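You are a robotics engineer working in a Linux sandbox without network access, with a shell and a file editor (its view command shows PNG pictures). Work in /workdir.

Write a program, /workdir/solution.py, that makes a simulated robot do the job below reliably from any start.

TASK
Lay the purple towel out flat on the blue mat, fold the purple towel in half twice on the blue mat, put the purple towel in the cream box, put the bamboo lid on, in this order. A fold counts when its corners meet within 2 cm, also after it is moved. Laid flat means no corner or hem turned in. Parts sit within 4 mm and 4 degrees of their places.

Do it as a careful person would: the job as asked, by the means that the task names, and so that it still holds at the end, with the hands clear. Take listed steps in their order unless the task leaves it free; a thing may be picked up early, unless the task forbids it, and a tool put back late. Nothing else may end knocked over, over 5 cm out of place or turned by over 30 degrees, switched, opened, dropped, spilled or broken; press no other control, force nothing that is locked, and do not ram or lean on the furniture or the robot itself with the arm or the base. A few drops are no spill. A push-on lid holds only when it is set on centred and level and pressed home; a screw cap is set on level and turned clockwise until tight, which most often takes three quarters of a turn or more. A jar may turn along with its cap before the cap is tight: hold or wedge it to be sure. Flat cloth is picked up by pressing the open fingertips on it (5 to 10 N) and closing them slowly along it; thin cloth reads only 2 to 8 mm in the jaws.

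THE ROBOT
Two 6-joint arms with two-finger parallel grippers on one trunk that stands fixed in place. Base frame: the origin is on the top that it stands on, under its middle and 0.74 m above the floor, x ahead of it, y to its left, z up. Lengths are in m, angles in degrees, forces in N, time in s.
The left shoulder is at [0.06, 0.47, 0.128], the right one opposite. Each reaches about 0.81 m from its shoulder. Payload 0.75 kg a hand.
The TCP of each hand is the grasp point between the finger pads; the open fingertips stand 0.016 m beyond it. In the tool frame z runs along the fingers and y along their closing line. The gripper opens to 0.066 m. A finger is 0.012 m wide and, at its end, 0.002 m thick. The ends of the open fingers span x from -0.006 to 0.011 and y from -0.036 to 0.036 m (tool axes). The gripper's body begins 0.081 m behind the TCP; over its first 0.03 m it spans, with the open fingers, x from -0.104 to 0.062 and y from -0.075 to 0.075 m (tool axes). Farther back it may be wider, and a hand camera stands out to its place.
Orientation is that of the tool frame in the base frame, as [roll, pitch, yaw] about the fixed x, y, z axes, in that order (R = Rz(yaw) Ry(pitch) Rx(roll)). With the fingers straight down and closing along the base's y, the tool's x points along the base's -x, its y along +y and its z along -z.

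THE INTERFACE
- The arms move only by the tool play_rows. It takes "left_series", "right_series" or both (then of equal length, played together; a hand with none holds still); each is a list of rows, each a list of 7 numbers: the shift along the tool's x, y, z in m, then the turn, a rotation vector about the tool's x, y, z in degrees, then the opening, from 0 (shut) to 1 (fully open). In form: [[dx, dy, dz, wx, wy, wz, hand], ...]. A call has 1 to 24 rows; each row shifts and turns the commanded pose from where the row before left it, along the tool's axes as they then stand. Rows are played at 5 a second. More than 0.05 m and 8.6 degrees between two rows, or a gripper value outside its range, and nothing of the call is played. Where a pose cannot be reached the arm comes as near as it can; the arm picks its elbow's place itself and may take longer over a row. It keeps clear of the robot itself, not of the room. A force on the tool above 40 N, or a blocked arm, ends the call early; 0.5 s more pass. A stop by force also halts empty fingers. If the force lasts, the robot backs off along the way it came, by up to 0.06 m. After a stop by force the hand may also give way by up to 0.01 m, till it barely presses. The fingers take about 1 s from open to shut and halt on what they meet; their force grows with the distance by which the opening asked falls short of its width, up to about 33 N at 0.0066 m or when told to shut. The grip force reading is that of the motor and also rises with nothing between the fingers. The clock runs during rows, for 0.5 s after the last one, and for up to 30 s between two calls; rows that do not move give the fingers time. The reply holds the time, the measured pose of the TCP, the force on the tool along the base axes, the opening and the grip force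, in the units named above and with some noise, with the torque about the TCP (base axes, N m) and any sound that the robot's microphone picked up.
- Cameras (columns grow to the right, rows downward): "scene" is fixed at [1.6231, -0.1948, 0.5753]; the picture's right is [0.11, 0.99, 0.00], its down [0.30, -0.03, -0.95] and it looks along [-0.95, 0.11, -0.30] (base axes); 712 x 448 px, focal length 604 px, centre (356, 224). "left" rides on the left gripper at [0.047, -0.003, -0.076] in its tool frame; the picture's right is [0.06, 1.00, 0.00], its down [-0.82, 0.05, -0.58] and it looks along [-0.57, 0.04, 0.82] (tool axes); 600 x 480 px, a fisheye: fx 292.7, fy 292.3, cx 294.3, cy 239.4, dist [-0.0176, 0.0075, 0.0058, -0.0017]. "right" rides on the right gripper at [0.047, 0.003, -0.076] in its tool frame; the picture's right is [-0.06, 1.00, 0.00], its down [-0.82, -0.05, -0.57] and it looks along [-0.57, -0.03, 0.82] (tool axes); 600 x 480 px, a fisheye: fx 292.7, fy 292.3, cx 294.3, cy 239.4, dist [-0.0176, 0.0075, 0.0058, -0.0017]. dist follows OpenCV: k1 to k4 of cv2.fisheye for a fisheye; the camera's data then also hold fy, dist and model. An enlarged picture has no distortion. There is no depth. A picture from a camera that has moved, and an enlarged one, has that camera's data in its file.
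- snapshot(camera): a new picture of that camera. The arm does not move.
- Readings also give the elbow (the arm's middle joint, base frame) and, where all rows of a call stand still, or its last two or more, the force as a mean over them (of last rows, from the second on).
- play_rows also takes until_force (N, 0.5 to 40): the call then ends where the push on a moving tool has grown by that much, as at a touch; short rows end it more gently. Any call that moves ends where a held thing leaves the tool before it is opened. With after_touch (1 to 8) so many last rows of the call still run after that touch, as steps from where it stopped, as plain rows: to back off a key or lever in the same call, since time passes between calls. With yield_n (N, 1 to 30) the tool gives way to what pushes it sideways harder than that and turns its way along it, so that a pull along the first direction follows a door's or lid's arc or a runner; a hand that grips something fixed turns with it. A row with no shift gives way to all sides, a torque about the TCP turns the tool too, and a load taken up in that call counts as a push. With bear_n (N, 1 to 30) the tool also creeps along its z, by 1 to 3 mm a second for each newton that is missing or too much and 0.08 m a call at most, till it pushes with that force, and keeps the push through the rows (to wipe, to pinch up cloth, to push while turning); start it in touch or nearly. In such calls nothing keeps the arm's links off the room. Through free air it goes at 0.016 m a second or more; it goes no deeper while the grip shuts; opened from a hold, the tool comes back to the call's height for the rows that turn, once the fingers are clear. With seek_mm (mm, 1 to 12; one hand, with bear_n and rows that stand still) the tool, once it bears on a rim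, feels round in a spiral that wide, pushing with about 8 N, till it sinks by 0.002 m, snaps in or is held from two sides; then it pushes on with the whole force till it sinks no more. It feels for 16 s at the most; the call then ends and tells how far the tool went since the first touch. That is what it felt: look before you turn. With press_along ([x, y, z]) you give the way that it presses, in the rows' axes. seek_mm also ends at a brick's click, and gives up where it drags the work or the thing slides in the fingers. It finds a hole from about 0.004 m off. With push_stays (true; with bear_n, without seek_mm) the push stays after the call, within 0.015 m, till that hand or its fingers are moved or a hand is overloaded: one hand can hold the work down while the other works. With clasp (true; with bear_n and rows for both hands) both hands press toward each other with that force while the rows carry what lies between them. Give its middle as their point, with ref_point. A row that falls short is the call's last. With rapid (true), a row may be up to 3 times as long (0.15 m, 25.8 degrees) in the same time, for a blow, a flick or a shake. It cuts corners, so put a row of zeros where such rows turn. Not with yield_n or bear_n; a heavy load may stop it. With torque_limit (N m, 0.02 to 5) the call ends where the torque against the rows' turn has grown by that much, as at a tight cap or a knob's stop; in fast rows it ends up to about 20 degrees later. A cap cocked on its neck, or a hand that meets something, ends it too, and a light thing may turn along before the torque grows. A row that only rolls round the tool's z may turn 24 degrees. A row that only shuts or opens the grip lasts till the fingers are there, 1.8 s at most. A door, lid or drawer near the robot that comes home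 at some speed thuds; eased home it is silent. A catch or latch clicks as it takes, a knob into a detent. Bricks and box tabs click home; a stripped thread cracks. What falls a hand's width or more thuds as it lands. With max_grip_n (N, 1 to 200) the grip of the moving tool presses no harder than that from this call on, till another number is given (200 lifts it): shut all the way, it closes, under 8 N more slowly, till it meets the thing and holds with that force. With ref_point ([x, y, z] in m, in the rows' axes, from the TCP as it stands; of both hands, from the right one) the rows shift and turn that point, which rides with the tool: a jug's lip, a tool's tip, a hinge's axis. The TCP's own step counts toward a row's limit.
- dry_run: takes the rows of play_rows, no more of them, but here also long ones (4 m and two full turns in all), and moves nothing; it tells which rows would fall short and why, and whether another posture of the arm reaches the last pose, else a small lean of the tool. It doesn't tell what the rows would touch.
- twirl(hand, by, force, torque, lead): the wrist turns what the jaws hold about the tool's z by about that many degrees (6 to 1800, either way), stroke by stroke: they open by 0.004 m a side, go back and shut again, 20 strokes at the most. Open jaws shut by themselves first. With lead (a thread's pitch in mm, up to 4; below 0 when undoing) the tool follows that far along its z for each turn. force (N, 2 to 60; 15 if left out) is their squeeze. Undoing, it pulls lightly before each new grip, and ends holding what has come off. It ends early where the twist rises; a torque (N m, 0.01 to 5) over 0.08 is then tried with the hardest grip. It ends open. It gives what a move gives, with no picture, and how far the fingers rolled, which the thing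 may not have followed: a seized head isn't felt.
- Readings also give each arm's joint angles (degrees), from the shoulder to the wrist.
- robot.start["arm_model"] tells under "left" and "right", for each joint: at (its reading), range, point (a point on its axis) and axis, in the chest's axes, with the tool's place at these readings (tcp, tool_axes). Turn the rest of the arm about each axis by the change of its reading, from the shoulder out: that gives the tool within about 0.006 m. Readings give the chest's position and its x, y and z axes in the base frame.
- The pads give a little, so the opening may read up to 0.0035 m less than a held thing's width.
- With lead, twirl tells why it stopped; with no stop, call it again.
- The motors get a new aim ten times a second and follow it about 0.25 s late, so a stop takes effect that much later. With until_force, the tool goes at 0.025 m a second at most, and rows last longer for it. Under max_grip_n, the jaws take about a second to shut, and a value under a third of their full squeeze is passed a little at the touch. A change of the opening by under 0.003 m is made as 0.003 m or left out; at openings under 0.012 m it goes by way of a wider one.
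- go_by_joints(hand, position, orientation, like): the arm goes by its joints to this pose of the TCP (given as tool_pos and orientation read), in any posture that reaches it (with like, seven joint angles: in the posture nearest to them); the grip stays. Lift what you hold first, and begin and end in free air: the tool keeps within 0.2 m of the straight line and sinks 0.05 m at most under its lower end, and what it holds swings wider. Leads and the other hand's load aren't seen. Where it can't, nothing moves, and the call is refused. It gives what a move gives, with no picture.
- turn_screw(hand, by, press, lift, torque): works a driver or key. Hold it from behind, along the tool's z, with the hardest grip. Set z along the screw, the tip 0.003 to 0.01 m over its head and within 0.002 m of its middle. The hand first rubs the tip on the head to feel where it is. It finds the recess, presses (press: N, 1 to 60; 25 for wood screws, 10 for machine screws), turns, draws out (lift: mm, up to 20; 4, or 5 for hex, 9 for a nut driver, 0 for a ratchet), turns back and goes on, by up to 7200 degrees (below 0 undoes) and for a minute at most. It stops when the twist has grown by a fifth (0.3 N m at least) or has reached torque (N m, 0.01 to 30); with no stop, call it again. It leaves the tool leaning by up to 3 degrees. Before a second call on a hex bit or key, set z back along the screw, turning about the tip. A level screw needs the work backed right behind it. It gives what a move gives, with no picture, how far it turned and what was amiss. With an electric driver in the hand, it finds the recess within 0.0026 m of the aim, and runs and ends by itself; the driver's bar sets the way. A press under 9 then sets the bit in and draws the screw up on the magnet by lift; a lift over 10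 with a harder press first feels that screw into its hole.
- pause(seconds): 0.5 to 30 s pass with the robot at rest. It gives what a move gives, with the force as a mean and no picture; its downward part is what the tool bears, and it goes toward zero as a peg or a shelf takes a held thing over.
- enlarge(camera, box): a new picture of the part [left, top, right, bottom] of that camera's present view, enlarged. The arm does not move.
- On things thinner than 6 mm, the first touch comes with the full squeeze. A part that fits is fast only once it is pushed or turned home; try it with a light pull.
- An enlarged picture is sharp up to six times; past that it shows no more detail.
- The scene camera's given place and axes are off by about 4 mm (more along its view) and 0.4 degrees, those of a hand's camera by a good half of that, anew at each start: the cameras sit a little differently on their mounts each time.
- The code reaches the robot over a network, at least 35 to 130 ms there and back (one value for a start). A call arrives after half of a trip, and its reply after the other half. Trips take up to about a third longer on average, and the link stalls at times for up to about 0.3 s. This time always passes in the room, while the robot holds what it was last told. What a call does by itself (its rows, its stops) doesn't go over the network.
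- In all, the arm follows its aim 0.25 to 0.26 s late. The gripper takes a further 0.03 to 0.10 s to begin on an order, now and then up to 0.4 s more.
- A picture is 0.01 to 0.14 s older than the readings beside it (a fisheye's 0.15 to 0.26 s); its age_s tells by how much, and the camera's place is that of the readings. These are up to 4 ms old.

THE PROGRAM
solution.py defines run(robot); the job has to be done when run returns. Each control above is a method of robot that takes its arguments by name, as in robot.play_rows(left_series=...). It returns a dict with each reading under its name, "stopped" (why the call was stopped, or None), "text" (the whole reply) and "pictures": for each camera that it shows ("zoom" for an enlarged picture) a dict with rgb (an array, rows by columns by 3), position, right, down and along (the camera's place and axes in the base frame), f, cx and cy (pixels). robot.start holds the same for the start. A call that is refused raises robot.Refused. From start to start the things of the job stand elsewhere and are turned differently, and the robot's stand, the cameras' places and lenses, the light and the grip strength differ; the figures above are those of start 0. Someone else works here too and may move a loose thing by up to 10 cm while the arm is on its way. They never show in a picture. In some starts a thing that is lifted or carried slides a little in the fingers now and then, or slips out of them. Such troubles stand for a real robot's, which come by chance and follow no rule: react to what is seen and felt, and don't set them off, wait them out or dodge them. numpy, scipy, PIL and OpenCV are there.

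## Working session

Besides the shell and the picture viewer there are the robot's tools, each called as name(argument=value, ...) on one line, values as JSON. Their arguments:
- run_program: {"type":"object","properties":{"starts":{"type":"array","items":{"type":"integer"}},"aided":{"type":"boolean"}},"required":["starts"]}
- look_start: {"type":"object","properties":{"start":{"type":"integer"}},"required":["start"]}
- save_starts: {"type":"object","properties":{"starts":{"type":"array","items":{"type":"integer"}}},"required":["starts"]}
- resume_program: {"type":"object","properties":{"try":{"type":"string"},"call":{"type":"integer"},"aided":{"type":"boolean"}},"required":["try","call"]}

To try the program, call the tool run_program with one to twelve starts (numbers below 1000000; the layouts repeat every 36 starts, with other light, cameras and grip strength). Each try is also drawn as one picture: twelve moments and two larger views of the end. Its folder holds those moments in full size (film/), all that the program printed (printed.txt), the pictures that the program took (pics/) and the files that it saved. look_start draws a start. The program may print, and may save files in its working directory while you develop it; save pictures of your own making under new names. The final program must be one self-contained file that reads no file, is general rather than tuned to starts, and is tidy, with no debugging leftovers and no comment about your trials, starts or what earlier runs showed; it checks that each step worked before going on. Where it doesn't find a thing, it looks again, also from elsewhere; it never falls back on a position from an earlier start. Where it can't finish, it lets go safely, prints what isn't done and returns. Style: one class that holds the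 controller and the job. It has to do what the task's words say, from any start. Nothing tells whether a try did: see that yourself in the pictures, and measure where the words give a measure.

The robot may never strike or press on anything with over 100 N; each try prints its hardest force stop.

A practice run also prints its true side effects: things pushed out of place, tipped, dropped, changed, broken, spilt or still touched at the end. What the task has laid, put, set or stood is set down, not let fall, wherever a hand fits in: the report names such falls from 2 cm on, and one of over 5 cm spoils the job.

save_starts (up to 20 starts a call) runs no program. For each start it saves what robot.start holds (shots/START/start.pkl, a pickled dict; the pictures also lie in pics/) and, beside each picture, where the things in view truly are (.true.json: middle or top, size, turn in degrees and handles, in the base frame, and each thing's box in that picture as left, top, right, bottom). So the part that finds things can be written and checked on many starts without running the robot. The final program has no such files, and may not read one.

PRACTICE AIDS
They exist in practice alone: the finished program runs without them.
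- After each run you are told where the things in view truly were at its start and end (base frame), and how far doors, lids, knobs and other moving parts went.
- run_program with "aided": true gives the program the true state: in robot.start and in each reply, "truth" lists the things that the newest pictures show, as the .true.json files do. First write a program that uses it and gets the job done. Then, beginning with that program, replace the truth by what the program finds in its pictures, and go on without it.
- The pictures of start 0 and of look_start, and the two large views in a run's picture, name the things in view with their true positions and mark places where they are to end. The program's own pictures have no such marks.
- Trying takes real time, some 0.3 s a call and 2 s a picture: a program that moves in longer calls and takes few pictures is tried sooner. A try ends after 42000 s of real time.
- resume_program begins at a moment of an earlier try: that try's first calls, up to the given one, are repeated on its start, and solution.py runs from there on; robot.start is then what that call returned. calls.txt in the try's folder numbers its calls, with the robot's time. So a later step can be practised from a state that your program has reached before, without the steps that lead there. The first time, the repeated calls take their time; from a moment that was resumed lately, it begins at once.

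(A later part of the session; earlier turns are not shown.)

```bash
cd /workdir/dev; sed -n 1,420p job.py
```

```text
class TowelJob:
    """Spreads the towel, folds it twice, puts it in the box and closes the box."""

    def __init__(self, robot):
        self.robot = robot
        self.reading = robot.start
        self.offsets = {hand: np.zeros(9) for hand in HANDS}
        self.doubt = {hand: np.diag(OFFSET_SPREAD**2) for hand in HANDS}
        self.mat_doubt = np.diag([0.025, 0.025, 0, 0, 0, 0])**2
        self.mounts = {hand: [] for hand in HANDS}
        self.cast = {}
        self.grip = {hand: 1.0 for hand in HANDS}
        self.holding = set()
        self.mat = self.box = self.lid = self.load_at = None
        self.knob_offset = 0.0
        self.just_moved = False
        self.tried_tips = []
        self.area_before = 0.0
        self.undone = ["lay the towel flat", "fold it once", "fold it twice", "put it in the box", "put the lid on"]

    def run(self):
        steps = list(self.undone)
        try:
            self.find_mat()
            self.pack_towel(steps)
            self.close_box()
            self.undone = []
        except (Setback, self.robot.Refused) as problem:
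            print(f"Stopped: {problem}.")
        self.recover()
        print("Not done: " + ", ".join(self.undone) + "." if self.undone else "The job is done.")

    # ------------------------------------------------------------ moving

    def pose(self, hand):
        """The hand's pose: its reading, corrected by the joints' offsets."""
        tcp, axes = read_pose(self.reading, hand)
        error = error_model(hand, tcp, axes) @ self.offsets[hand]
        axes = rotation(error[3:]) @ axes
        return pose_of(hand, tcp + error[:3] + TCP_TO_TIP * axes[:, 2], axes)

    def aim(self, hand, pose):
        axes = axes_of(pose)
        tcp = pose[:3] - TCP_TO_TIP * axes[:, 2]
        error = np.zeros(6)
        for _ in range(2):
            error = error_model(hand, tcp - error[:3], rotation(-error[3:]) @ axes) @ self.offsets[hand]
        return with_sag(hand, tcp - error[:3], rotation(-error[3:]) @ axes)

    def play(self, paths, **options):
        """One call through poses that have the grip as a seventh number."""
        series = {}
        for hand, path in paths.items():
            tcp, axes = self.aim(hand, self.pose(hand))
            rows = series[hand + "_series"] = []
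            for pose in path:
                next_tcp, next_axes = self.aim(hand, pose)
                spin = Rotation.from_matrix(axes.T @ next_axes).as_rotvec(degrees=True)
                rows.append([float(value) for value in (*(next_tcp - tcp) @ axes, *spin, np.clip(pose[6], 0, 1))])
                tcp, axes = next_tcp, next_axes
            self.grip[hand] = rows[-1][6]
        self.reading, self.just_moved = self.robot.play_rows(**series, **options), True
        if "right" in self.holding:
            self.load_at = self.pose("right")
        stopped = self.reading["stopped"]
        if stopped and "left the tool" not in stopped:
            raise Setback(stopped)
        lost = {hand for hand in self.holding if self.reading[hand + "_opening"] < 0.0012}
        if lost:
            self.holding -= lost
            raise Setback("the load slipped out of the fingers")

    def plan(self, ways, grip, step):
        last = {hand: np.append(self.pose(hand), self.grip[hand] if grip is None else grip) for hand in ways}
        paths = {hand: [] for hand in ways}
        for goals in zip(*ways.values()):
            goals = {hand: np.append(goal[:6], last[hand][6]) for hand, goal in zip(ways, goals)}
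            changes = [goals[hand] - last[hand] for hand in ways]
            count = 1 + int(max(max(np.linalg.norm(change[:3]) / step,
                                    (abs(change[3]) + np.linalg.norm(change[4:6])) / 8) for change in changes))
            for hand in ways:
                paths[hand] += list(np.linspace(last[hand], goals[hand], count + 1)[1:])
            last = goals
        return {hand: np.array(path) for hand, path in paths.items()}

    def move(self, ways, grip=None, step=0.04):
        """Lead each hand through its list of poses; the hands pass their waypoints together."""
        failures = 0
        while len(next(iter(ways.values()))):
            paths = self.plan(ways, grip, step)
            self.play({hand: path[:24] for hand, path in paths.items()})
            gaps = np.max([np.linalg.norm((path[:24, :6] - self.pose(hand)) * np.repeat([1, 0.002], 3), axis=1)
                           for hand, path in paths.items()], axis=0)
            arrived = gaps[-1] < 0.03 and not self.reading["stopped"]
            failures += not arrived
            if failures > 3:
                raise Setback("a hand does not get to its place")
            done = len(gaps) if arrived else min(gaps.argmin() + 1, len(gaps) - 1)
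            ways = {hand: path[done:] for hand, path in paths.items()}

    def settle(self, goals, within=0.0025):
        """Go to the poses, and again while the joints' friction leaves a hand short of its own."""
        for _ in range(3):
            self.move({hand: [goal] for hand, goal in goals.items()})
            if all(np.linalg.norm((self.pose(hand) - goal)[:3]) < within for hand, goal in goals.items()):
                break

    def travel(self, goals, grip=1.0):
        """Take empty hands to their poses, above all that stands on the table; an idle hand goes aside."""
        ways = {}
        for hand in HANDS:
            if hand in goals or hand not in self.holding:
                now, goal = self.pose(hand), goals[hand] if hand in goals else posture(hand, *PARKING[hand])
                ends = [pose if pose[2] > CLEAR_HEIGHT else posture(hand, pose[:2], CLEAR_HEIGHT, pose[3]) for pose in (now, goal)]
                if hand in goals or np.linalg.norm((now - goal)[:3]) > 0.03:
                    ways[hand] = [*ends, goal]
        for hand, other in (HANDS, HANDS[::-1]):
            if len(ways) == 2 and np.linalg.norm((self.pose(hand) - ways[other][-1])[:2]) < 0.22:
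                self.move({hand: ways.pop(hand)}, grip)
        if ways:
            self.move(ways, grip)

    def release(self, hands, grip, retreat=(0.0, 0.0, 0.05)):
        self.holding -= set(hands)
        self.play({hand: [[*self.pose(hand), grip]] for hand in hands})
        self.move({hand: [self.pose(hand) + [*retreat, 0, 0, 0]] for hand in hands})

    def recover(self):
        """Set down what the hands still hold, open them and take them out of the way."""
        for step in (self.set_down, lambda: self.travel({})):
            try:
                step()
            except (Setback, self.robot.Refused) as problem:
                print(f"While clearing the hands: {problem}.")
                self.holding.clear()

    def set_down(self):
        if self.holding and self.lid is not None:
            self.put_lid_back()
        elif self.holding:
            ways = {}
            for hand in self.holding:
                now = self.pose(hand)
                y = np.clip(now[1], *self.mat[1] + ([0.16, 0.25] if hand == "left" else [-0.11, -0.08]))
                x = self.mat[0] + (0.07 if now[0] < self.mat[0] else -0.1)
                ways[hand] = [posture(hand, (now[0], y), max(now[2], 0.08), now[3]), posture(hand, (x, y), 0.03, now[3])]
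            self.move(ways)
            self.release(list(ways), 0.7)

    # ------------------------------------------------------------ looking

    def picture(self, camera):
        """Pictures lag behind the readings, so the arms come to rest first."""
        if self.just_moved:
            self.reading, self.just_moved = self.robot.pause(seconds=0.5), False
        picture = self.robot.snapshot(camera=camera)["pictures"][camera]
        if camera not in self.cast:
            self.cast[camera] = colour_cast(make_view(picture))
        return make_view(picture, self.cast[camera])

    def look(self, hand, by_mat=True):
        """A picture of the hand's camera. The mat's lines in it tell the camera's place and the joints' offsets."""
        view = self.picture(hand)
        tcp, axes = read_pose(self.reading, hand)
        if self.reading[hand + "_opening"] > 0.0655 and tcp[2] > 0.2:
            shift = mount_shift(view, tcp, axes)
            if shift is not None:
                self.mounts[hand].append(shift)
        if self.mounts[hand]:
            view.at = view.at + axes @ np.median(self.mounts[hand], axis=0)
        model, doubt = error_model(hand, tcp, axes), self.doubt[hand]
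        error, variance = model @ self.offsets[hand], model @ doubt @ model.T + np.diag(PLAY_SPREAD**2) + self.mat_doubt
        fit = fit_to_mat(view, tcp, error, variance, self.mat) if by_mat else None
        view.exact = fit is not None
        if view.exact:
            gain = doubt @ model.T @ np.linalg.inv(variance)
            self.offsets[hand] = self.offsets[hand] + gain @ (fit[0] - error)
            self.doubt[hand] = doubt - gain @ (variance - fit[1]) @ gain.T
            mat_error = self.mat_doubt @ np.linalg.solve(variance, fit[0] - error)
            self.mat[:2] -= mat_error[:2]
            error, self.mat_doubt = fit[0] - mat_error, np.zeros((6, 6))
        return move_view(view, tcp, error)

    def find_mat(self):
        """Find the mat with the scene camera, and tie both hands' readings to it."""
        for _ in range(3):
            view = self.picture("scene")
            plan = from_above(view, mat_mask(view).astype(np.float32) - table_mask(view), 0.0, 2)
            self.mat, score = match_rectangle(plan, MAT_HALF, (0.2, 0.4, -0.4), WORKTOP, 0.0)
            if score > 0.35:
                break
            self.travel({})
        else:
            raise Setback("the mat is not in sight")
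        loose = list(HANDS)
        for offset, height in (((-0.08, 0.0), 0.29), ((-0.02, 0.02), 0.24), ((-0.12, -0.02), 0.2)):
            sides = {"left": (0, 0.16), "right": (0, -0.19)}
            self.travel({hand: posture(hand, self.mat[:2] + offset + sides[hand], height, 0) for hand in HANDS})
            for hand in list(loose):
                if self.look(hand).exact:
                    loose.remove(hand)
            if not loose:
                return
        raise Setback("a hand's camera does not make out the mat")

    def towel_spots(self):
        """Places to look for the towel: where the scene camera shows it, then all along the table."""
        view = self.picture("scene")
        mask = morph(from_above(view, towel_mask(view, 0.3), 0.01) > 0.5, cv2.MORPH_CLOSE, 9) & WORKTOP
        count, labels, stats, _ = cv2.connectedComponentsWithStats(mask.astype(np.uint8))
        spots = [self.mat[:2] + [0, side] for side in (0.0, 0.3, -0.3)]
        if count > 1 and stats[1:, 4].max() * CELL**2 > 0.004:
            spots.insert(0, PLAN[labels == 1 + stats[1:, 4].argmax()].mean(0))
        return spots

    def hand_for(self, spot):
        return "left" if spot[1] > self.mat[1] - MAT_HALF[1] + 0.05 else "right"

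    def survey(self, height):
        """The towel's outline and creases, seen from as many places as it takes."""
        for spot in self.towel_spots():
            aims, views = {self.hand_for(spot): spot - [0.04, 0]}, []
            if abs(spot[1] - self.mat[1]) < 0.15:
                aims = {"left": spot + [-0.06, 0.13], "right": spot + [-0.06, -0.13]}
            while len(views) < 5:
                self.travel({hand: posture(hand, np.maximum(aim, [0.2, -1]), 0, 0, standoff=0.32) for hand, aim in aims.items()})
                views += [self.look(hand) for hand in aims]
                towel = outline_of(views, height)
                if towel is None or towel.unseen.sum() < 8:
                    break
                unseen = towel.points[towel.unseen]
                missing = unseen[cKDTree([view.at[:2] for view in views]).query(unseen)[0].argmax()]
                aims = {self.hand_for(missing): missing}
            if towel is not None:
                towel.creases = max((creases_of(view, height) for view in views), key=len)
                return towel
        raise Setback("the towel is not in sight")

    def find_case(self, places, height, weights, refine, where, by_mat):
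        """The pose of the box or the lid, seen from straight above it by the right hand."""
        for place in places:
            for _ in range(3):
                spot = place[:2] - 0.02 * heading(place[2])
                self.travel({"right": posture("right", spot, 0.255 + height, place[2])})
                view = self.look("right", by_mat)
                plan = from_above(view, np.where(in_sight(view), warmth(view) - 0.1, 0), height, 2)
                found, score = match_rectangle(np.where(where[::2, ::2], plan, -0.14), CASE_HALF, weights, where & WORKTOP, place[2])
                if score < 0.05:
                    break
                if np.linalg.norm(found[:2] - place[:2]) > 0.035:
                    found[2] = place[2] + np.clip(found[2] - place[2], -25, 25)
                elif abs(found[2] - place[2]) < 12:
                    pose, hits = refine(view, np.array([*found[:2], height, found[2], 0, 0]))
                    if np.sort(hits)[1] > 0.5:
                        return pose, view
                place = found
        raise Setback("the box or the lid is not in sight")

    def places(self, known, sides):
        """Where to look for a thing (x, y, yaw): where it was last seen, then at these distances from the mat."""
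        return ([] if known is None else [known[[0, 1, 3]]]) + [np.array([0.33, self.mat[1] + side, 0]) for side in sides]

    def find_box(self):
        self.box, view = self.find_case(self.places(self.box, (-0.36, -0.52, -0.2)), RIM_HEIGHT, (-0.6, 1.6, -1), fit_box,
                                        PLAN[..., 1] < self.mat[1] + MAT_HALF[1], True)
        return view

    def lid_on_box(self):
        return self.lid is not None and depth_in(self.box, self.load_at[:2]) > -0.02

    def find_lid(self):
        if self.lid_on_box():
            places, height, where = self.places(self.load_at, (-0.36,)), RIM_HEIGHT + PLATE, depth_in(self.box, PLAN) > -0.15
        else:
            places, height, where = self.places(self.lid, (-0.58, -0.42, -0.2)), PLUG + PLATE, depth_in(self.box, PLAN) < 0
        return self.find_case(places, height, (0.6, 0.4, -1), fit_lid, where, False)[0]

    def box_moved(self, before):
        """Whether the box's foot, as the scene camera sees it, has changed since an earlier picture."""
        now = self.picture("scene")
        toward = (PLAN - self.box[:2]) @ unit(now.at[:2] - self.box[:2])
        band = (np.abs(depth_in(self.box, PLAN)) < 0.035) & (toward > 0.02)
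        if self.lid is not None:
            band &= depth_in(self.lid, PLAN) < -0.04
        for view in (before, now):
            band &= from_above(view, in_sight(view) & ~morph(towel_mask(view, 0.2), cv2.MORPH_DILATE, 7)) > 0.99
        change = np.abs(from_above(now, warmth(now)) - from_above(before, warmth(before)))[band]
        return band.any() and np.mean(change > 0.1) > 0.1

    # ------------------------------------------------------------ the towel

    def pack_towel(self, steps):
        """Look at the towel, take the step that its state calls for, and so on until it lies in the box."""
        self.find_box()
        folds = -1
        for _ in range(30):
            towel = self.survey(LAYER * 2**max(folds + 1, 0))
            folds = self.progress(towel, folds)
            self.undone = steps[folds + 1:]
            try:
                (self.spread, self.fold_across, self.fold_along, self.put_in_box)[folds + 1](towel)
                if folds == 2:
                    self.undone = steps[-1:]
                    return
            except Setback as problem:
                print(f"Trying again: {problem}.")
                self.recover()
        raise Setback("the towel does not come to lie as it should")

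    def progress(self, towel, folds):
        """The number of good folds that the towel now has, at most one more than before; -1 unless it is flat."""
        quad, _ = quad_of(towel)
        overhang = (np.abs(quad - self.mat[:2]) - MAT_HALF).max()
        if folds >= 1 and lies_folded(towel, FOLDED_TWICE, [0], 0.016):
            return 2
        if folds >= 0 and lies_folded(towel, FOLDED_ONCE, [0, 1], 0.012) and overhang < 0.06:
            return 1
        square = abs(bearing(quad[1] - quad[0]) - 90) < 8
        return 0 if lies_flat(towel) and overhang < 0.004 and square and quad[:, 0].min() > 0.17 else -1

    def found_again(self, hand, towel, spot, height):
        """A spot by the towel's outline, as the hand's camera now shows it from close by."""
        near = outline_of([self.look(hand)], height)
        shift = near and shift_between(towel, near, spot)
        if shift is None:
            raise Setback("the towel is not where it was")
        return spot + shift

    def pinch(self, towel, spots, grip, layers=1, tilt=0.0):
        """Press the open fingertips on the cloth and close them. Spots: a hand's place and yaw."""
        def pose(hand, height):
            spot, yaw = spots[hand]
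            return swung(hand, posture(hand, spot, height, level_yaw(hand, spot, yaw), True), across(heading(yaw)) * tilt)

        hands, top = list(spots), LAYER * layers
        self.travel({hand: pose(hand, 0.05 + top) for hand in hands}, grip)
        spots = {hand: (self.found_again(hand, towel, spot, top), yaw) for hand, (spot, yaw) in spots.items()}
        self.settle({hand: pose(hand, 0.012 + top) for hand in hands}, 0.003)
        self.move({hand: [pose(hand, 0.003 + 0.5 * top)] for hand in hands})
        rows = [grip] * (2 + 2 * layers) + [0]
        self.play({hand: [[*self.pose(hand), row] for row in rows] for hand in hands}, bear_n=4 + layers)
        self.holding |= set(hands)
        self.move({hand: [pose(hand, 0.04 + top)] for hand in hands}, grip=0)

    def pinch_edge(self, towel, left, right, way):
        """Take a long edge by its two ends; way is 1 for the far edge and -1 for the near one."""
        along = unit(right - left)
        inward = -way * across(along)
        self.pinch(towel, {"left": (left + EDGE_INSET * along + EDGE_BITE * inward, bearing(along)),
                           "right": (right - EDGE_INSET * along + EDGE_BITE * inward, bearing(-along))}, EDGE_GRIP)

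    def pair(self, way, y, gap, yaws=(-90, 90)):
        """Poses for both hands, a gap apart, along a list of (x, height)."""
        return {hand: [posture(hand, (x, y + side * gap / 2), height, yaw, height < 0.015) for x, height in way]
                for hand, side, yaw in zip(HANDS, (1, -1), yaws)}

    def towel_place(self):
        """Where the flat towel is to lie: the x of its near edge and the y of its middle."""
        box_edge = self.box[1] + np.abs(turn(self.box[3])[1, :2]) @ CASE_HALF
        right = max(-0.07, box_edge + 0.03, self.mat[1] - MAT_HALF[1] + 0.025)
        right = min(right, self.mat[1] + MAT_HALF[1] - 0.014 - TOWEL_LENGTH)
        return np.clip(0.2, self.mat[0] - 0.168, self.mat[0] - 0.14), right + TOWEL_LENGTH / 2

    def spread(self, towel):
        """Lay the towel out by a long edge if one lies open; else lay it down by its diagonal, which opens one."""
        edges = open_edges(towel)
        if self.hand_for(towel.points.mean(0)) == "right":
            self.fetch(towel)
        elif edges and towel.area > min(1.05 * self.area_before, 0.85 * TOWEL_LENGTH * TOWEL_WIDTH):
            self.area_before = towel.area
            self.lay_out(towel, *min(edges, key=lambda edge: edge[0])[1:])
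        else:
            self.area_before = 0.0
            yaw = self.hang_by_tip(towel)
            self.take_tail()
            self.lay_by_diagonal(yaw)

    def lay_out(self, towel, left, right, way):
        """Hang the towel by a long edge and draw it down on the mat, outward (way 1) or inward (-1)."""
        self.pinch_edge(towel, left, right, way)
        near, y = self.towel_place()
        gap = min(np.linalg.norm(right - left) + 0.007, TOWEL_LENGTH) - 2 * EDGE_INSET
        end = near + TOWEL_WIDTH / 2 + way * (TOWEL_WIDTH / 2 - HELD_HEM)
        start = np.clip(end - way * 0.35, 0.13, 0.55)
        self.move(self.pair([((left[0] + right[0] + 2 * start) / 4, 0.23), (start, 0.32)], y, gap))
        curve = ((0.265, 0.24), (0.18, 0.19), (0.088, 0.115), (0.02, 0.04), (0.0, 0.012))
        self.move(self.pair([(end - way * rest, height) for rest, height in curve], y, gap))
        self.release(HANDS, 0.5, (0, 0, 0.08))

    def fetch(self, towel):
        """Bring the towel onto the mat from where only the right hand gets at it."""
        self.find_box()
        spot, yaw = towel.points.mean(0), self.box[3]
        if depth_in(self.box, spot) > -0.05:
            local = np.clip((spot - self.box[:2]) @ turn(yaw)[:2, :2], -CASE_HALF + [0.03, 0.07], CASE_HALF - [0.03, 0.07])
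            spot = self.box[:2] + turn(yaw)[:2, :2] @ local
        self.travel({"right": posture("right", spot, 0.075, yaw)})
        self.play({"right": [[*self.pose("right"), row] for row in [1] * 23 + [0]]}, bear_n=5)
        self.holding.add("right")
        self.move({"right": [posture("right", spot, 0.42, yaw), posture("right", self.mat[:2] + [-0.05, 0.0], 0.4, 40)]}, grip=0)
        self.set_down()

    def hang_by_tip(self, towel):
        """Lift the towel by its sharpest tip, and trail its lowest corner out on the mat; gives the hand's yaw.

        That corner flares toward the side of the fingers where the cloth lay, so this side has to trail."""
        def merit(corner):
            tried = sum(np.linalg.norm(corner.at - tip) < 0.12 for tip in self.tried_tips[-2:])
            stretch = max(np.linalg.norm(corner.at - SHOULDER["left"][:2]) - 0.55, 0)
            return corner.sharpness - 0.3 * corner.inward[0] - tried - 5 * stretch

        tips = [corner for corner in corners_of(towel) if np.linalg.norm(corner.at - SHOULDER["left"][:2]) > 0.17]
        far = SimpleNamespace(at=towel.points[towel.points[:, 0].argmax()], inward=np.array([-1.0, 0.0]))
        tip = max(tips, key=merit, default=far)
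        self.tried_tips.append(tip.at)
        yaw = wrap(bearing(tip.inward), 180)
        self.pinch(towel, {"left": (tip.at + 0.022 * tip.inward, yaw)}, 1.0)
        hold = -90 if heading(yaw) @ tip.inward > 0 else 85
```

```bash
cd /workdir/dev; sed -n 420,667p job.py; cat devjob.py
```

```text
        hold = -90 if heading(yaw) @ tip.inward > 0 else 85
        lifted = (self.pose("left")[:2] + [0.3, 0.3]) / 2
        self.move({"left": [posture("left", lifted, 0.3, (yaw + hold) / 2),
                            *(posture("left", (0.27, y), 0.49, hold) for y in (0.22, 0.13, 0.04))]})
        length = hanging_length(self.picture("scene"), self.pose("left")[:3])
        if length < 0.36:
            self.move({"left": [posture("left", (0.29, y), height, hold) for y, height in ((0.1, 0.4), (0.16, 0.3), (0.42, 0.04))]})
            self.release(["left"], 0.7)
            raise Setback("the towel did not hang by a corner")
        trail = ((0.07, -0.02), (0.13, 0.005), (0.2, 0.04), (0.28, 0.11), (0.34, 0.18))
        self.move({"left": [posture("left", (0.27, y), length - drop, hold) for y, drop in trail]})
        return hold

    def take_tail(self):
        """With the right hand, take the corner that lies opposite the held one."""
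        for attempt in range(3):
            self.travel({"right": posture("right", (0.25, -0.01), 0.17, 80)})
            tail = outline_of([self.look("right")], LAYER)
            if tail is None or tail.points[:, 1].min() > 0.21:
                raise Setback("the towel's free corner has not trailed out")
            tip = tail.points[tail.points[:, 1].argmin()]
            inward = unit(self.pose("left")[:2] - tip)
            try:
                self.pinch(tail, {"right": (tip + (0.025 + 0.005 * attempt) * inward, bearing(inward))}, 1.0)
                return
            except Setback:
                if "left" not in self.holding or attempt == 2:
                    raise

    def lay_by_diagonal(self, yaw):
        """Lay the doubled towel down with a brisk start, so that both hanging corners trail."""
        y, yaws = self.towel_place()[1] + 0.035, (yaw, 90)
        self.move(self.pair([(0.28, 0.27)], y, 0.36, yaws))
        self.move(self.pair([(0.18, 0.3), (0.14, 0.275)], y, 0.405, yaws))
        sweep = ((0.22, 0.235), (0.28, 0.18), (0.32, 0.13), (0.35, 0.09), (0.375, 0.06), (0.4, 0.04), (0.42, 0.025), (0.435, 0.02))
        self.play({hand: [[*pose, 0] for pose in way] for hand, way in self.pair(sweep, y, 0.405, yaws).items()}, rapid=True)
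        self.release(HANDS, 0.6, (0, 0, 0.07))

    def fold_across(self, towel):
        """Fold the far edge onto the near one, with a hand at either corner."""
        def arc(stages):
            return {hand: [swung(hand, posture(hand, starts[hand] + share * (goals[hand] - starts[hand]), height, yaws[hand]), lean * outward)
                           for share, height, lean in stages] for hand in HANDS}

        near_right, near_left, far_left, far_right = quad_of(towel)[0]
        self.pinch_edge(towel, far_left, far_right, 1)
        starts = {hand: self.pose(hand)[:2] for hand in HANDS}
        along = unit(near_right - near_left)
        outward = across(along)
        yaws = {"left": bearing(along), "right": bearing(-along)}
        corners = {"left": near_left + 0.018 * outward, "right": near_right + 0.018 * outward}
        offsets = {hand: HELD_HEM * outward + (0.007 + side * EDGE_INSET) * along for hand, side in zip(HANDS, (1, -1))}
        goals = {hand: corners[hand] + offsets[hand] for hand in HANDS}
        try:
            self.move(arc([(0.2, 0.06, 0), (0.6, 0.07, 5)]))
            for hand in HANDS:
                goals[hand] = corner_near(self.look(hand), corners[hand], LAYER) + offsets[hand]
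            self.move(arc([(0.8, 0.052, 24)]))
            self.settle({hand: way[0] for hand, way in arc([(1, 0.02, 30)]).items()}, 0.006)
        except Setback:
            back = {hand: way for hand, way in arc([(0.5, 0.09, 0), (-0.08, 0.02, 0)]).items() if hand in self.holding}
            if back:
                self.move(back)
                self.release(list(back), 0.5)
            raise
        self.release(HANDS, 0.4, (*-0.02 * outward, 0.04))

    def fold_along(self, towel):
        """Fold the left end onto the right one, having drawn the towel clear of the box if need be."""
        near_right, near_left, far_left, far_right = quad_of(towel)[0]
        along = unit(near_right + far_right - near_left - far_left)
        outward, yaw = across(along), bearing(across(along))
        start = near_left + STACK_INSET * unit(far_left - near_left) + EDGE_BITE * along
        room = -depth_in(self.box, near_right + np.outer([0.03, 0.09], outward)).max()
        draw = np.clip(STACK_ROOM - room, 0, 0.08)
        self.pinch(towel, {"left": (start, yaw)}, EDGE_GRIP, 2, -6)
        corner = near_right - (0.018 + draw) * along
        if draw > 0:
            start = start - draw * along
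            self.move({"left": [posture("left", start, 0.04, yaw)]})
        goal = corner + STACK_INSET * outward - 0.037 * along
        self.move({"left": [posture("left", start + share * (goal - start), height, yaw)
                            for share, height in ((0.12, 0.06), (0.3, 0.11), (0.62, 0.12))]})
        goal += corner_near(self.look("left"), corner, 2 * LAYER) - corner
        self.move({"left": [posture("left", goal - back * along, height, yaw) for back, height in ((0.06, 0.08), (0.02, 0.045))]})
        self.settle({"left": posture("left", goal, 0.028, yaw)})
        self.release(["left"], 0.4, (*0.015 * along, 0.047))

    def inner_tip(self, opening):
        here = self.pose("right")
        return here[:3] + opening / 2 * axes_of(here)[:, 1]

    def scoop(self, towel, edge, inward):
        """Pin the stack with the right hand's inner finger, and slide the outer one under its edge."""
        def pose(height):
            return pinning(np.array([*edge + 0.054 * inward, height]), inward, FULL_OPENING, SCOOP_TILTS[0])[:6]

        self.travel({"right": pose(0.08)})
        edge = edge + (self.found_again("right", towel, edge, 0.018) - edge) @ inward * inward
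        self.settle({"right": pose(0.036)}, 0.003)
        self.move({"right": [pose(4 * LAYER)]})
        self.play({"right": [[*self.pose("right"), 1.0]] * 4}, bear_n=6)
        pin = self.inner_tip(FULL_OPENING)
        rows = [pinning(pin, inward, *stage) for stage in zip(np.linspace(FULL_OPENING, STACK_HELD, 13), SCOOP_TILTS)][1:]
        self.play({"right": [*rows, [*rows[-1][:6], 0]]}, bear_n=6)
        self.holding.add("right")

    def carry_stack(self, origin, inward, stages):
        """Lead the stack's held end through stages: how far inward of the origin, and how high."""
        poses = [posture("right", origin + ahead * inward, height, bearing(inward) - 90) for ahead, height in stages]
        self.move({"right": [swung("right", pose, CARRY_TILT * inward) for pose in poses]}, grip=0)

    def release_stack(self, inward):
        """Undo the scoop: the inner finger stays on the stack while the outer one lets its end down and gets past it."""
        pin, tilt = np.maximum(self.inner_tip(STACK_HELD), [-1, -1, 0.03]), self.pose("right")[4:] @ inward
        stages = np.linspace((STACK_HELD, tilt), (FULL_OPENING, 9), 11)[1:]
        self.holding.clear()
        self.play({"right": [pinning(pin, inward, *stage) for stage in stages]})
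        self.move({"right": [pinning(pin + [0, 0, rise], inward, FULL_OPENING, 2) for rise in (0.003, 0.06)]})

    def put_in_box(self, towel):
        """Lift the folded towel by its open end and lay it in the box, the closed end first."""
        near_right, near_left, far_left, far_right = quad_of(towel)[0]
        inward = unit(near_left + far_left - near_right - far_right)
        edge = near_right + STACK_INSET * unit(far_right - near_right)
        home = edge + 0.08 * inward
        self.find_box()
        before = self.picture("scene")
        way = -heading(self.box[3])
        middle = self.box[:2] + 0.006 * across(way)
        self.scoop(towel, edge, inward)
        self.carry_stack(home, inward, [(-0.028, 0.055)])
        if self.reading["right_opening"] < STACK_LEAST:
            self.carry_stack(home, inward, LAYING[-1:])
            self.release_stack(inward)
            raise Setback("the fingers did not catch all layers")
        self.carry_stack(home, inward, [(-0.01, 0.08), (0.04, 0.16), (0.04, 0.25)])
        for stages in (LAYING[:2], LAYING[2:4]):
            self.carry_stack(middle, way, stages)
            moved = self.box_moved(before)
            if moved or self.reading["right_opening"] < STACK_LEAST:
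                self.carry_stack(middle, way, LAYING[:1])
                self.carry_stack(home, inward, LAYING)
                self.release_stack(inward)
                raise Setback("the box was moved" if moved else "a layer slipped out of the fingers")
        self.carry_stack(middle, way, LAYING[4:])
        self.release_stack(way)
        view, top = self.find_box(), 0.004 + 4 * LAYER
        towel = outline_of([view], top)
        if towel is None or depth_in(self.box, towel.points).min() < -0.002:
            raise Setback("the towel does not lie inside the box")
        towel.creases = creases_of(view, top)
        if not lies_folded(towel, FOLDED_TWICE[::-1], [3], 0.02):
            raise Setback("the folds came apart in the box")

    # ------------------------------------------------------------ the lid

    def close_box(self):
        for _ in range(5):
            try:
                if self.lid_on_box():
                    self.grip_knob(self.find_lid())
                    self.put_lid_back()
                self.put_lid_on()
                return
            except Setback as problem:
                print(f"Trying again: {problem}.")
                self.recover()
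        raise Setback("the lid does not go on")

    def put_lid_on(self):
        """Measure the box from close above it, fetch the lid, seat it, and check it from the same place."""
        self.find_box()
        over_box = posture("right", self.box[:2], LID_CARRY, self.box[3])
        self.travel({"right": over_box})
        self.box, hits = fit_box(self.look("right"), self.box, 2.0)
        if np.sort(hits)[1] < 0.3:
            raise Setback("the box is not where it was")
        before = self.picture("scene")
        self.lid = self.grip_knob(self.find_lid())
        self.move({"right": [self.lid + [0, 0, LID_CARRY - self.lid[2], 0, 0, 0], over_box]})
        seated = self.box + [0, 0, PLATE, 0, 0, 0]
        seat = self.held_lid()(seated)
        if self.box_moved(before):
            raise Setback("the box was moved")
        self.settle({"right": seat + [0, 0, PLUG + 0.007, 0, 0, 0]}, 0.002)
        downhill = np.zeros(2)
        for _ in range(4):
            self.work_in(0.006 * downhill, seat[2])
            self.move({"right": [over_box]}, grip=1.0)
            lid, hits = fit_lid(self.look("right", False), seated)
            off = lid - seated
            if np.sort(hits)[1] < 0.3:
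                break
            if off[2] < 0.0025 and np.linalg.norm(off[4:]) < 1.0:
                return
            downhill = -unit(off[4:])
            self.grip_knob(lid)
            seat[2] = seated[2] + KNOB_GRIP
        raise Setback("the lid did not sink into its seat")

    def grip_knob(self, lid):
        """Take the lid by its knob; gives the lid's pose as seen from close by."""
        self.travel({"right": lid + [0, 0, 0.055, 0, 0, 0]})
        lid, hits = fit_lid(self.look("right", False), lid)
        if np.sort(hits)[1] < 0.3:
            raise Setback("the lid is not where it was")
        self.settle({"right": lid + [0, 0, KNOB_GRIP, 0, 0, 0]})
        self.knob_offset = (lid - self.pose("right"))[:2] @ heading(lid[3])
        self.play({"right": [[*self.pose("right"), 0]]})
        if not 0.015 < self.reading["right_opening"] < 0.034:
            self.release(["right"], 1.0)
            raise Setback("the fingers missed the knob")
        self.holding.add("right")
        return lid

    def held_lid(self):
        """A function that gives the hand's pose for a pose of the lid, as the lid now sits in the fingers."""
        view, hand = self.look("right", False), self.pose("right")
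        guess = hand + [*self.knob_offset * heading(hand[3]), -KNOB_GRIP, 0, 0, 0]
        lid, hits = fit_rectangle(view, view.red - view.blue, CASE_HALF, guess,
                                  np.array([0.001, 0.001, 0.005, 3, 4, 4]), (0.025, 0.01, 0.004), 0.02)
        if np.sort(hits)[1] < 0.1:
            raise Setback("the lid cannot be made out in the hand")
        offset, twist = (hand - lid)[:3] @ axes_of(lid), axes_of(lid).T @ axes_of(hand)
        return lambda goal: pose_of("right", goal[:3] + axes_of(goal) @ offset, axes_of(goal) @ twist)

    def work_in(self, shift, height):
        """Circle the lid under a light push until its plug sinks into the box, and let go of it."""
        for radius in (0.008, 0.013):
            circle = [shift + radius * heading(self.box[3] + angle) for angle in range(0, 421, 30)]
            here = self.pose("right")
            self.play({"right": [[*(here + [*spot, 0, 0, 0, 0]), 0] for spot in [(0, 0)] * 5 + circle + [shift] * 3]}, bear_n=3)
            if abs(self.pose("right")[2] - height) < 0.005:
                self.release(["right"], 0.6, (0, 0, 0.035))
                return
        raise Setback("the lid does not find its seat")

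    def put_lid_back(self):
        now = self.pose("right")
        above = np.array([*now[:2], LID_CARRY, now[3], 0, 0]), self.lid + [0, 0, LID_CARRY - self.lid[2], 0, 0, 0]
        self.move({"right": [*above, self.lid + [0, 0, 0.03, 0, 0, 0]]})
        self.settle({"right": self.lid + [0, 0, KNOB_GRIP + 0.002, 0, 0, 0]}, 0.004)
        self.release(["right"], 0.6)


def run(robot):
    TowelJob(robot).run()


import os, sys, time, pickle, re, traceback
np.set_printoptions(precision=4, suppress=True, linewidth=220)
START = int(re.search(r'start(\d+)', os.getcwd()).group(1))
LOG = open('log.txt', 'w', buffering=1)
def say(*a): print(*a, file=LOG)
_print = print
def print(*a, **k):
    _print(*a, **k)
    if 'file' not in k: _print('PRINT', *a, file=LOG)
def r3(a, n=3): return np.round(np.asarray(a, float), n).tolist()
CAP = 420
class Spy:
    def __init__(s, robot, n=0):
        s._r = robot; s.start = robot.start; s.Refused = robot.Refused; s.n = n; s.truth = robot.start.get('truth'); s.calls = []; s.t = robot.start.get('t', 0); s.known = {}; s.lidlog = False
    def __getattr__(s, name):
        def f(**k):
            t = time.time()
            if s.t > CAP: raise KeyboardInterrupt('cap')
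            try: r = getattr(s._r, name)(**k)
            except s.Refused as e:
                say('REFUSED', name, e); raise
            s.n += 1; s.t = r.get('t', s.t)
            if r.get('truth'):
                s.truth = r['truth']
                for th in r['truth']: s.known[th['name']] = th
            s.calls.append((name, k, {a: b for a, b in r.items() if a not in ('pictures', 'text')} | {'offsets': dict(s.job.offsets)}))
            if name == 'play_rows' and s.lidlog:
                say('      lid', *[(t['centre'], t['yaw'], t['tilt']) for t in r.get('truth') or [] if t['name'] in ('bamboo lid', 'cream box') and 'centre' in t])
            if name == 'play_rows':
                hs = [h for h in HANDS if h + '_series' in k]
                say(f'    #{s.n} t{r["t"]} w{time.time()-t:.0f} n{len(k[hs[0]+"_series"])}', *[f"|{h[0]} {r[h+'_tool_pos']} {r[h+'_orientation']} F{r[h+'_contact_force']} o{r[h+'_opening']} g{r[h+'_finger_force']}" for h in hs], (r['stopped'] or '')[:90],
                    *[l[:200] for l in r['text'].split('\n') if 'reach' in l or 'sound' in l or 'hear' in l])
            return r
        return f
class Dev(TowelJob):
    def __init__(s, robot, n=0):
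        super().__init__(Spy(robot, n)); s.views = []; s.notes = []; s.robot.job = s
    def err(s, h): return error_model(h, *read_pose(s.reading, h)) @ s.offsets[h]
    def tw(s):
        t = s.robot.known.get('purple towel')
        return '' if t is None else f"corners {r3(t['own_corners'])} open {t.get('lies_open')}"
    def picture(s, camera):
        v = super().picture(camera)
        if camera == 'scene':
            say(f'    #{s.robot.n} scene v{len(s.views)}'); s.keep('scene', v)
        return v
    def look(s, hand, *a, **k):
        t = time.process_time()
        v = super().look(hand, *a, **k)
        say(f'    #{s.robot.n} look', hand, f'v{len(s.views)}', v.exact, (s.err(hand)[:3] * 1000).round(1), np.degrees(s.err(hand)[3:]).round(1), 'th', r3(np.degrees(s.offsets[hand][:6]),1), r3(s.offsets[hand][6:]*1000,0), 'pose', s.pose(hand).round(3), f'cpu {time.process_time()-t:.1f}')
        s.keep(hand, v); return v
    def keep(s, name, v):
        s.views.append(dict(name=name, call=s.robot.n, step=getattr(s, '_step', ''), rgb=v.rgb, at=v.at.copy(), axes=v.axes, focal=v.focal, centre=v.centre, fisheye=v.fisheye, cast=s.cast.get(name, (0, 0)), truth=s.robot.truth,
                            poses={h: s.pose(h) for h in HANDS}, mat=None if s.mat is None else s.mat.copy(), box=s.box, reading={a: b for a, b in s.reading.items() if a not in ('pictures', 'text')}, error={h: s.err(h) for h in HANDS}, offsets=dict(s.offsets)))
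    def state(s): return {k: v for k, v in vars(s).items() if k not in ('robot', 'views', 'reading', 'notes')}
    def progress(s, towel, *a):
        r = super().progress(towel, *a)
        quad, sides = quad_of(towel)
        say('  PROGRESS', a, '->', r, 'quad', r3(quad), 'sides', r3(sides), 'area', round(towel.area, 4), 'unseen', int(towel.unseen.sum()), 'creases', len(towel.creases), 'flaws', r3([c.flaw for c in corners_of(towel)], 1))
        say('  TRUTH', s.tw())
        s.notes.append(('towel', s.robot.n, len(s.views), towel, r))
        return r
    def box_moved(s, before):
        r = super().box_moved(before); say('  MOVED?', r, [(t['centre'], t['yaw']) for n, t in s.robot.known.items() if n == 'cream box']); return r
    def save(s): pickle.dump((s.views, s.robot.calls), open('log.pkl', 'wb')); pickle.dump(s.notes, open('notes.pkl', 'wb'))
def _logged(name):
    def f(s, *a, **k):
        say(f'STEP {name} at #{s.robot.n} t{s.robot.t} v{len(s.views)}')
        os.makedirs('states', exist_ok=True); pickle.dump((s.state(), a), open(f'states/{s.robot.n}_{name}.pkl', 'wb'))
        before, s._step = getattr(s, '_step', ''), name
        s.robot.lidlog |= name == 'grip_knob'
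        try: return getattr(TowelJob, name)(s, *a, **k)
        except Setback as e:
            say(f'SETBACK in {name}: {e}'); raise
        finally:
            s._step = before
            if name in ('find_box', 'put_lid_on', 'grip_knob', 'work_in'):
                say('  BOX', r3(s.box, 4) if s.box is not None else None, 'lid', r3(s.lid, 4) if s.lid is not None else None, [(n, {k: v for k, v in t.items() if k in ('centre', 'middle', 'turn', 'turn_deg', 'yaw', 'tilt')}) for n, t in s.robot.known.items() if n in ('cream box', 'bamboo lid')])
            if name == 'put_in_box': say('  INBOX', s.tw())
            if name in ('spread', 'fold_across', 'fold_along', 'put_in_box', 'put_lid_on'): s.save()
    return f
for _n in 'find_mat find_box survey spread fetch hang_by_tip take_tail lay_by_diagonal lay_out fold_across fold_along put_in_box scoop release_stack put_lid_on grip_knob work_in put_lid_back recover'.split():
    if hasattr(TowelJob, _n): setattr(Dev, _n, _logged(_n))
_fit_rectangle = fit_rectangle
def fit_rectangle(view, image, half, pose, *a):
    p, h = _fit_rectangle(view, image, half, pose, *a); say('      fit', r3(p[:3], 4), r3(p[3:], 2), r3(h, 2)); return p, h
_lies_folded = lies_folded
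def lies_folded(towel, size, loose, slack):
    r = _lies_folded(towel, size, loose, slack); quad, sides = quad_of(towel)
    by = towel.creases[cKDTree(quad[loose]).query(towel.creases)[0] < 0.05]
    if loose == [3] or r: say('  FOLDED?', r, r3(sides - size * 2), round(towel.area / size[0] / size[1], 3), int((cKDTree(towel.points).query(by)[0] > 0.022).sum()))
    return r
def run(robot):
    j = Dev(robot)
    try: experiment(j)
    except (Exception, KeyboardInterrupt):
        traceback.print_exc(limit=-3); traceback.print_exc(file=LOG)
    say('END', j.robot.t); j.save()
def experiment(j): j.run()
```

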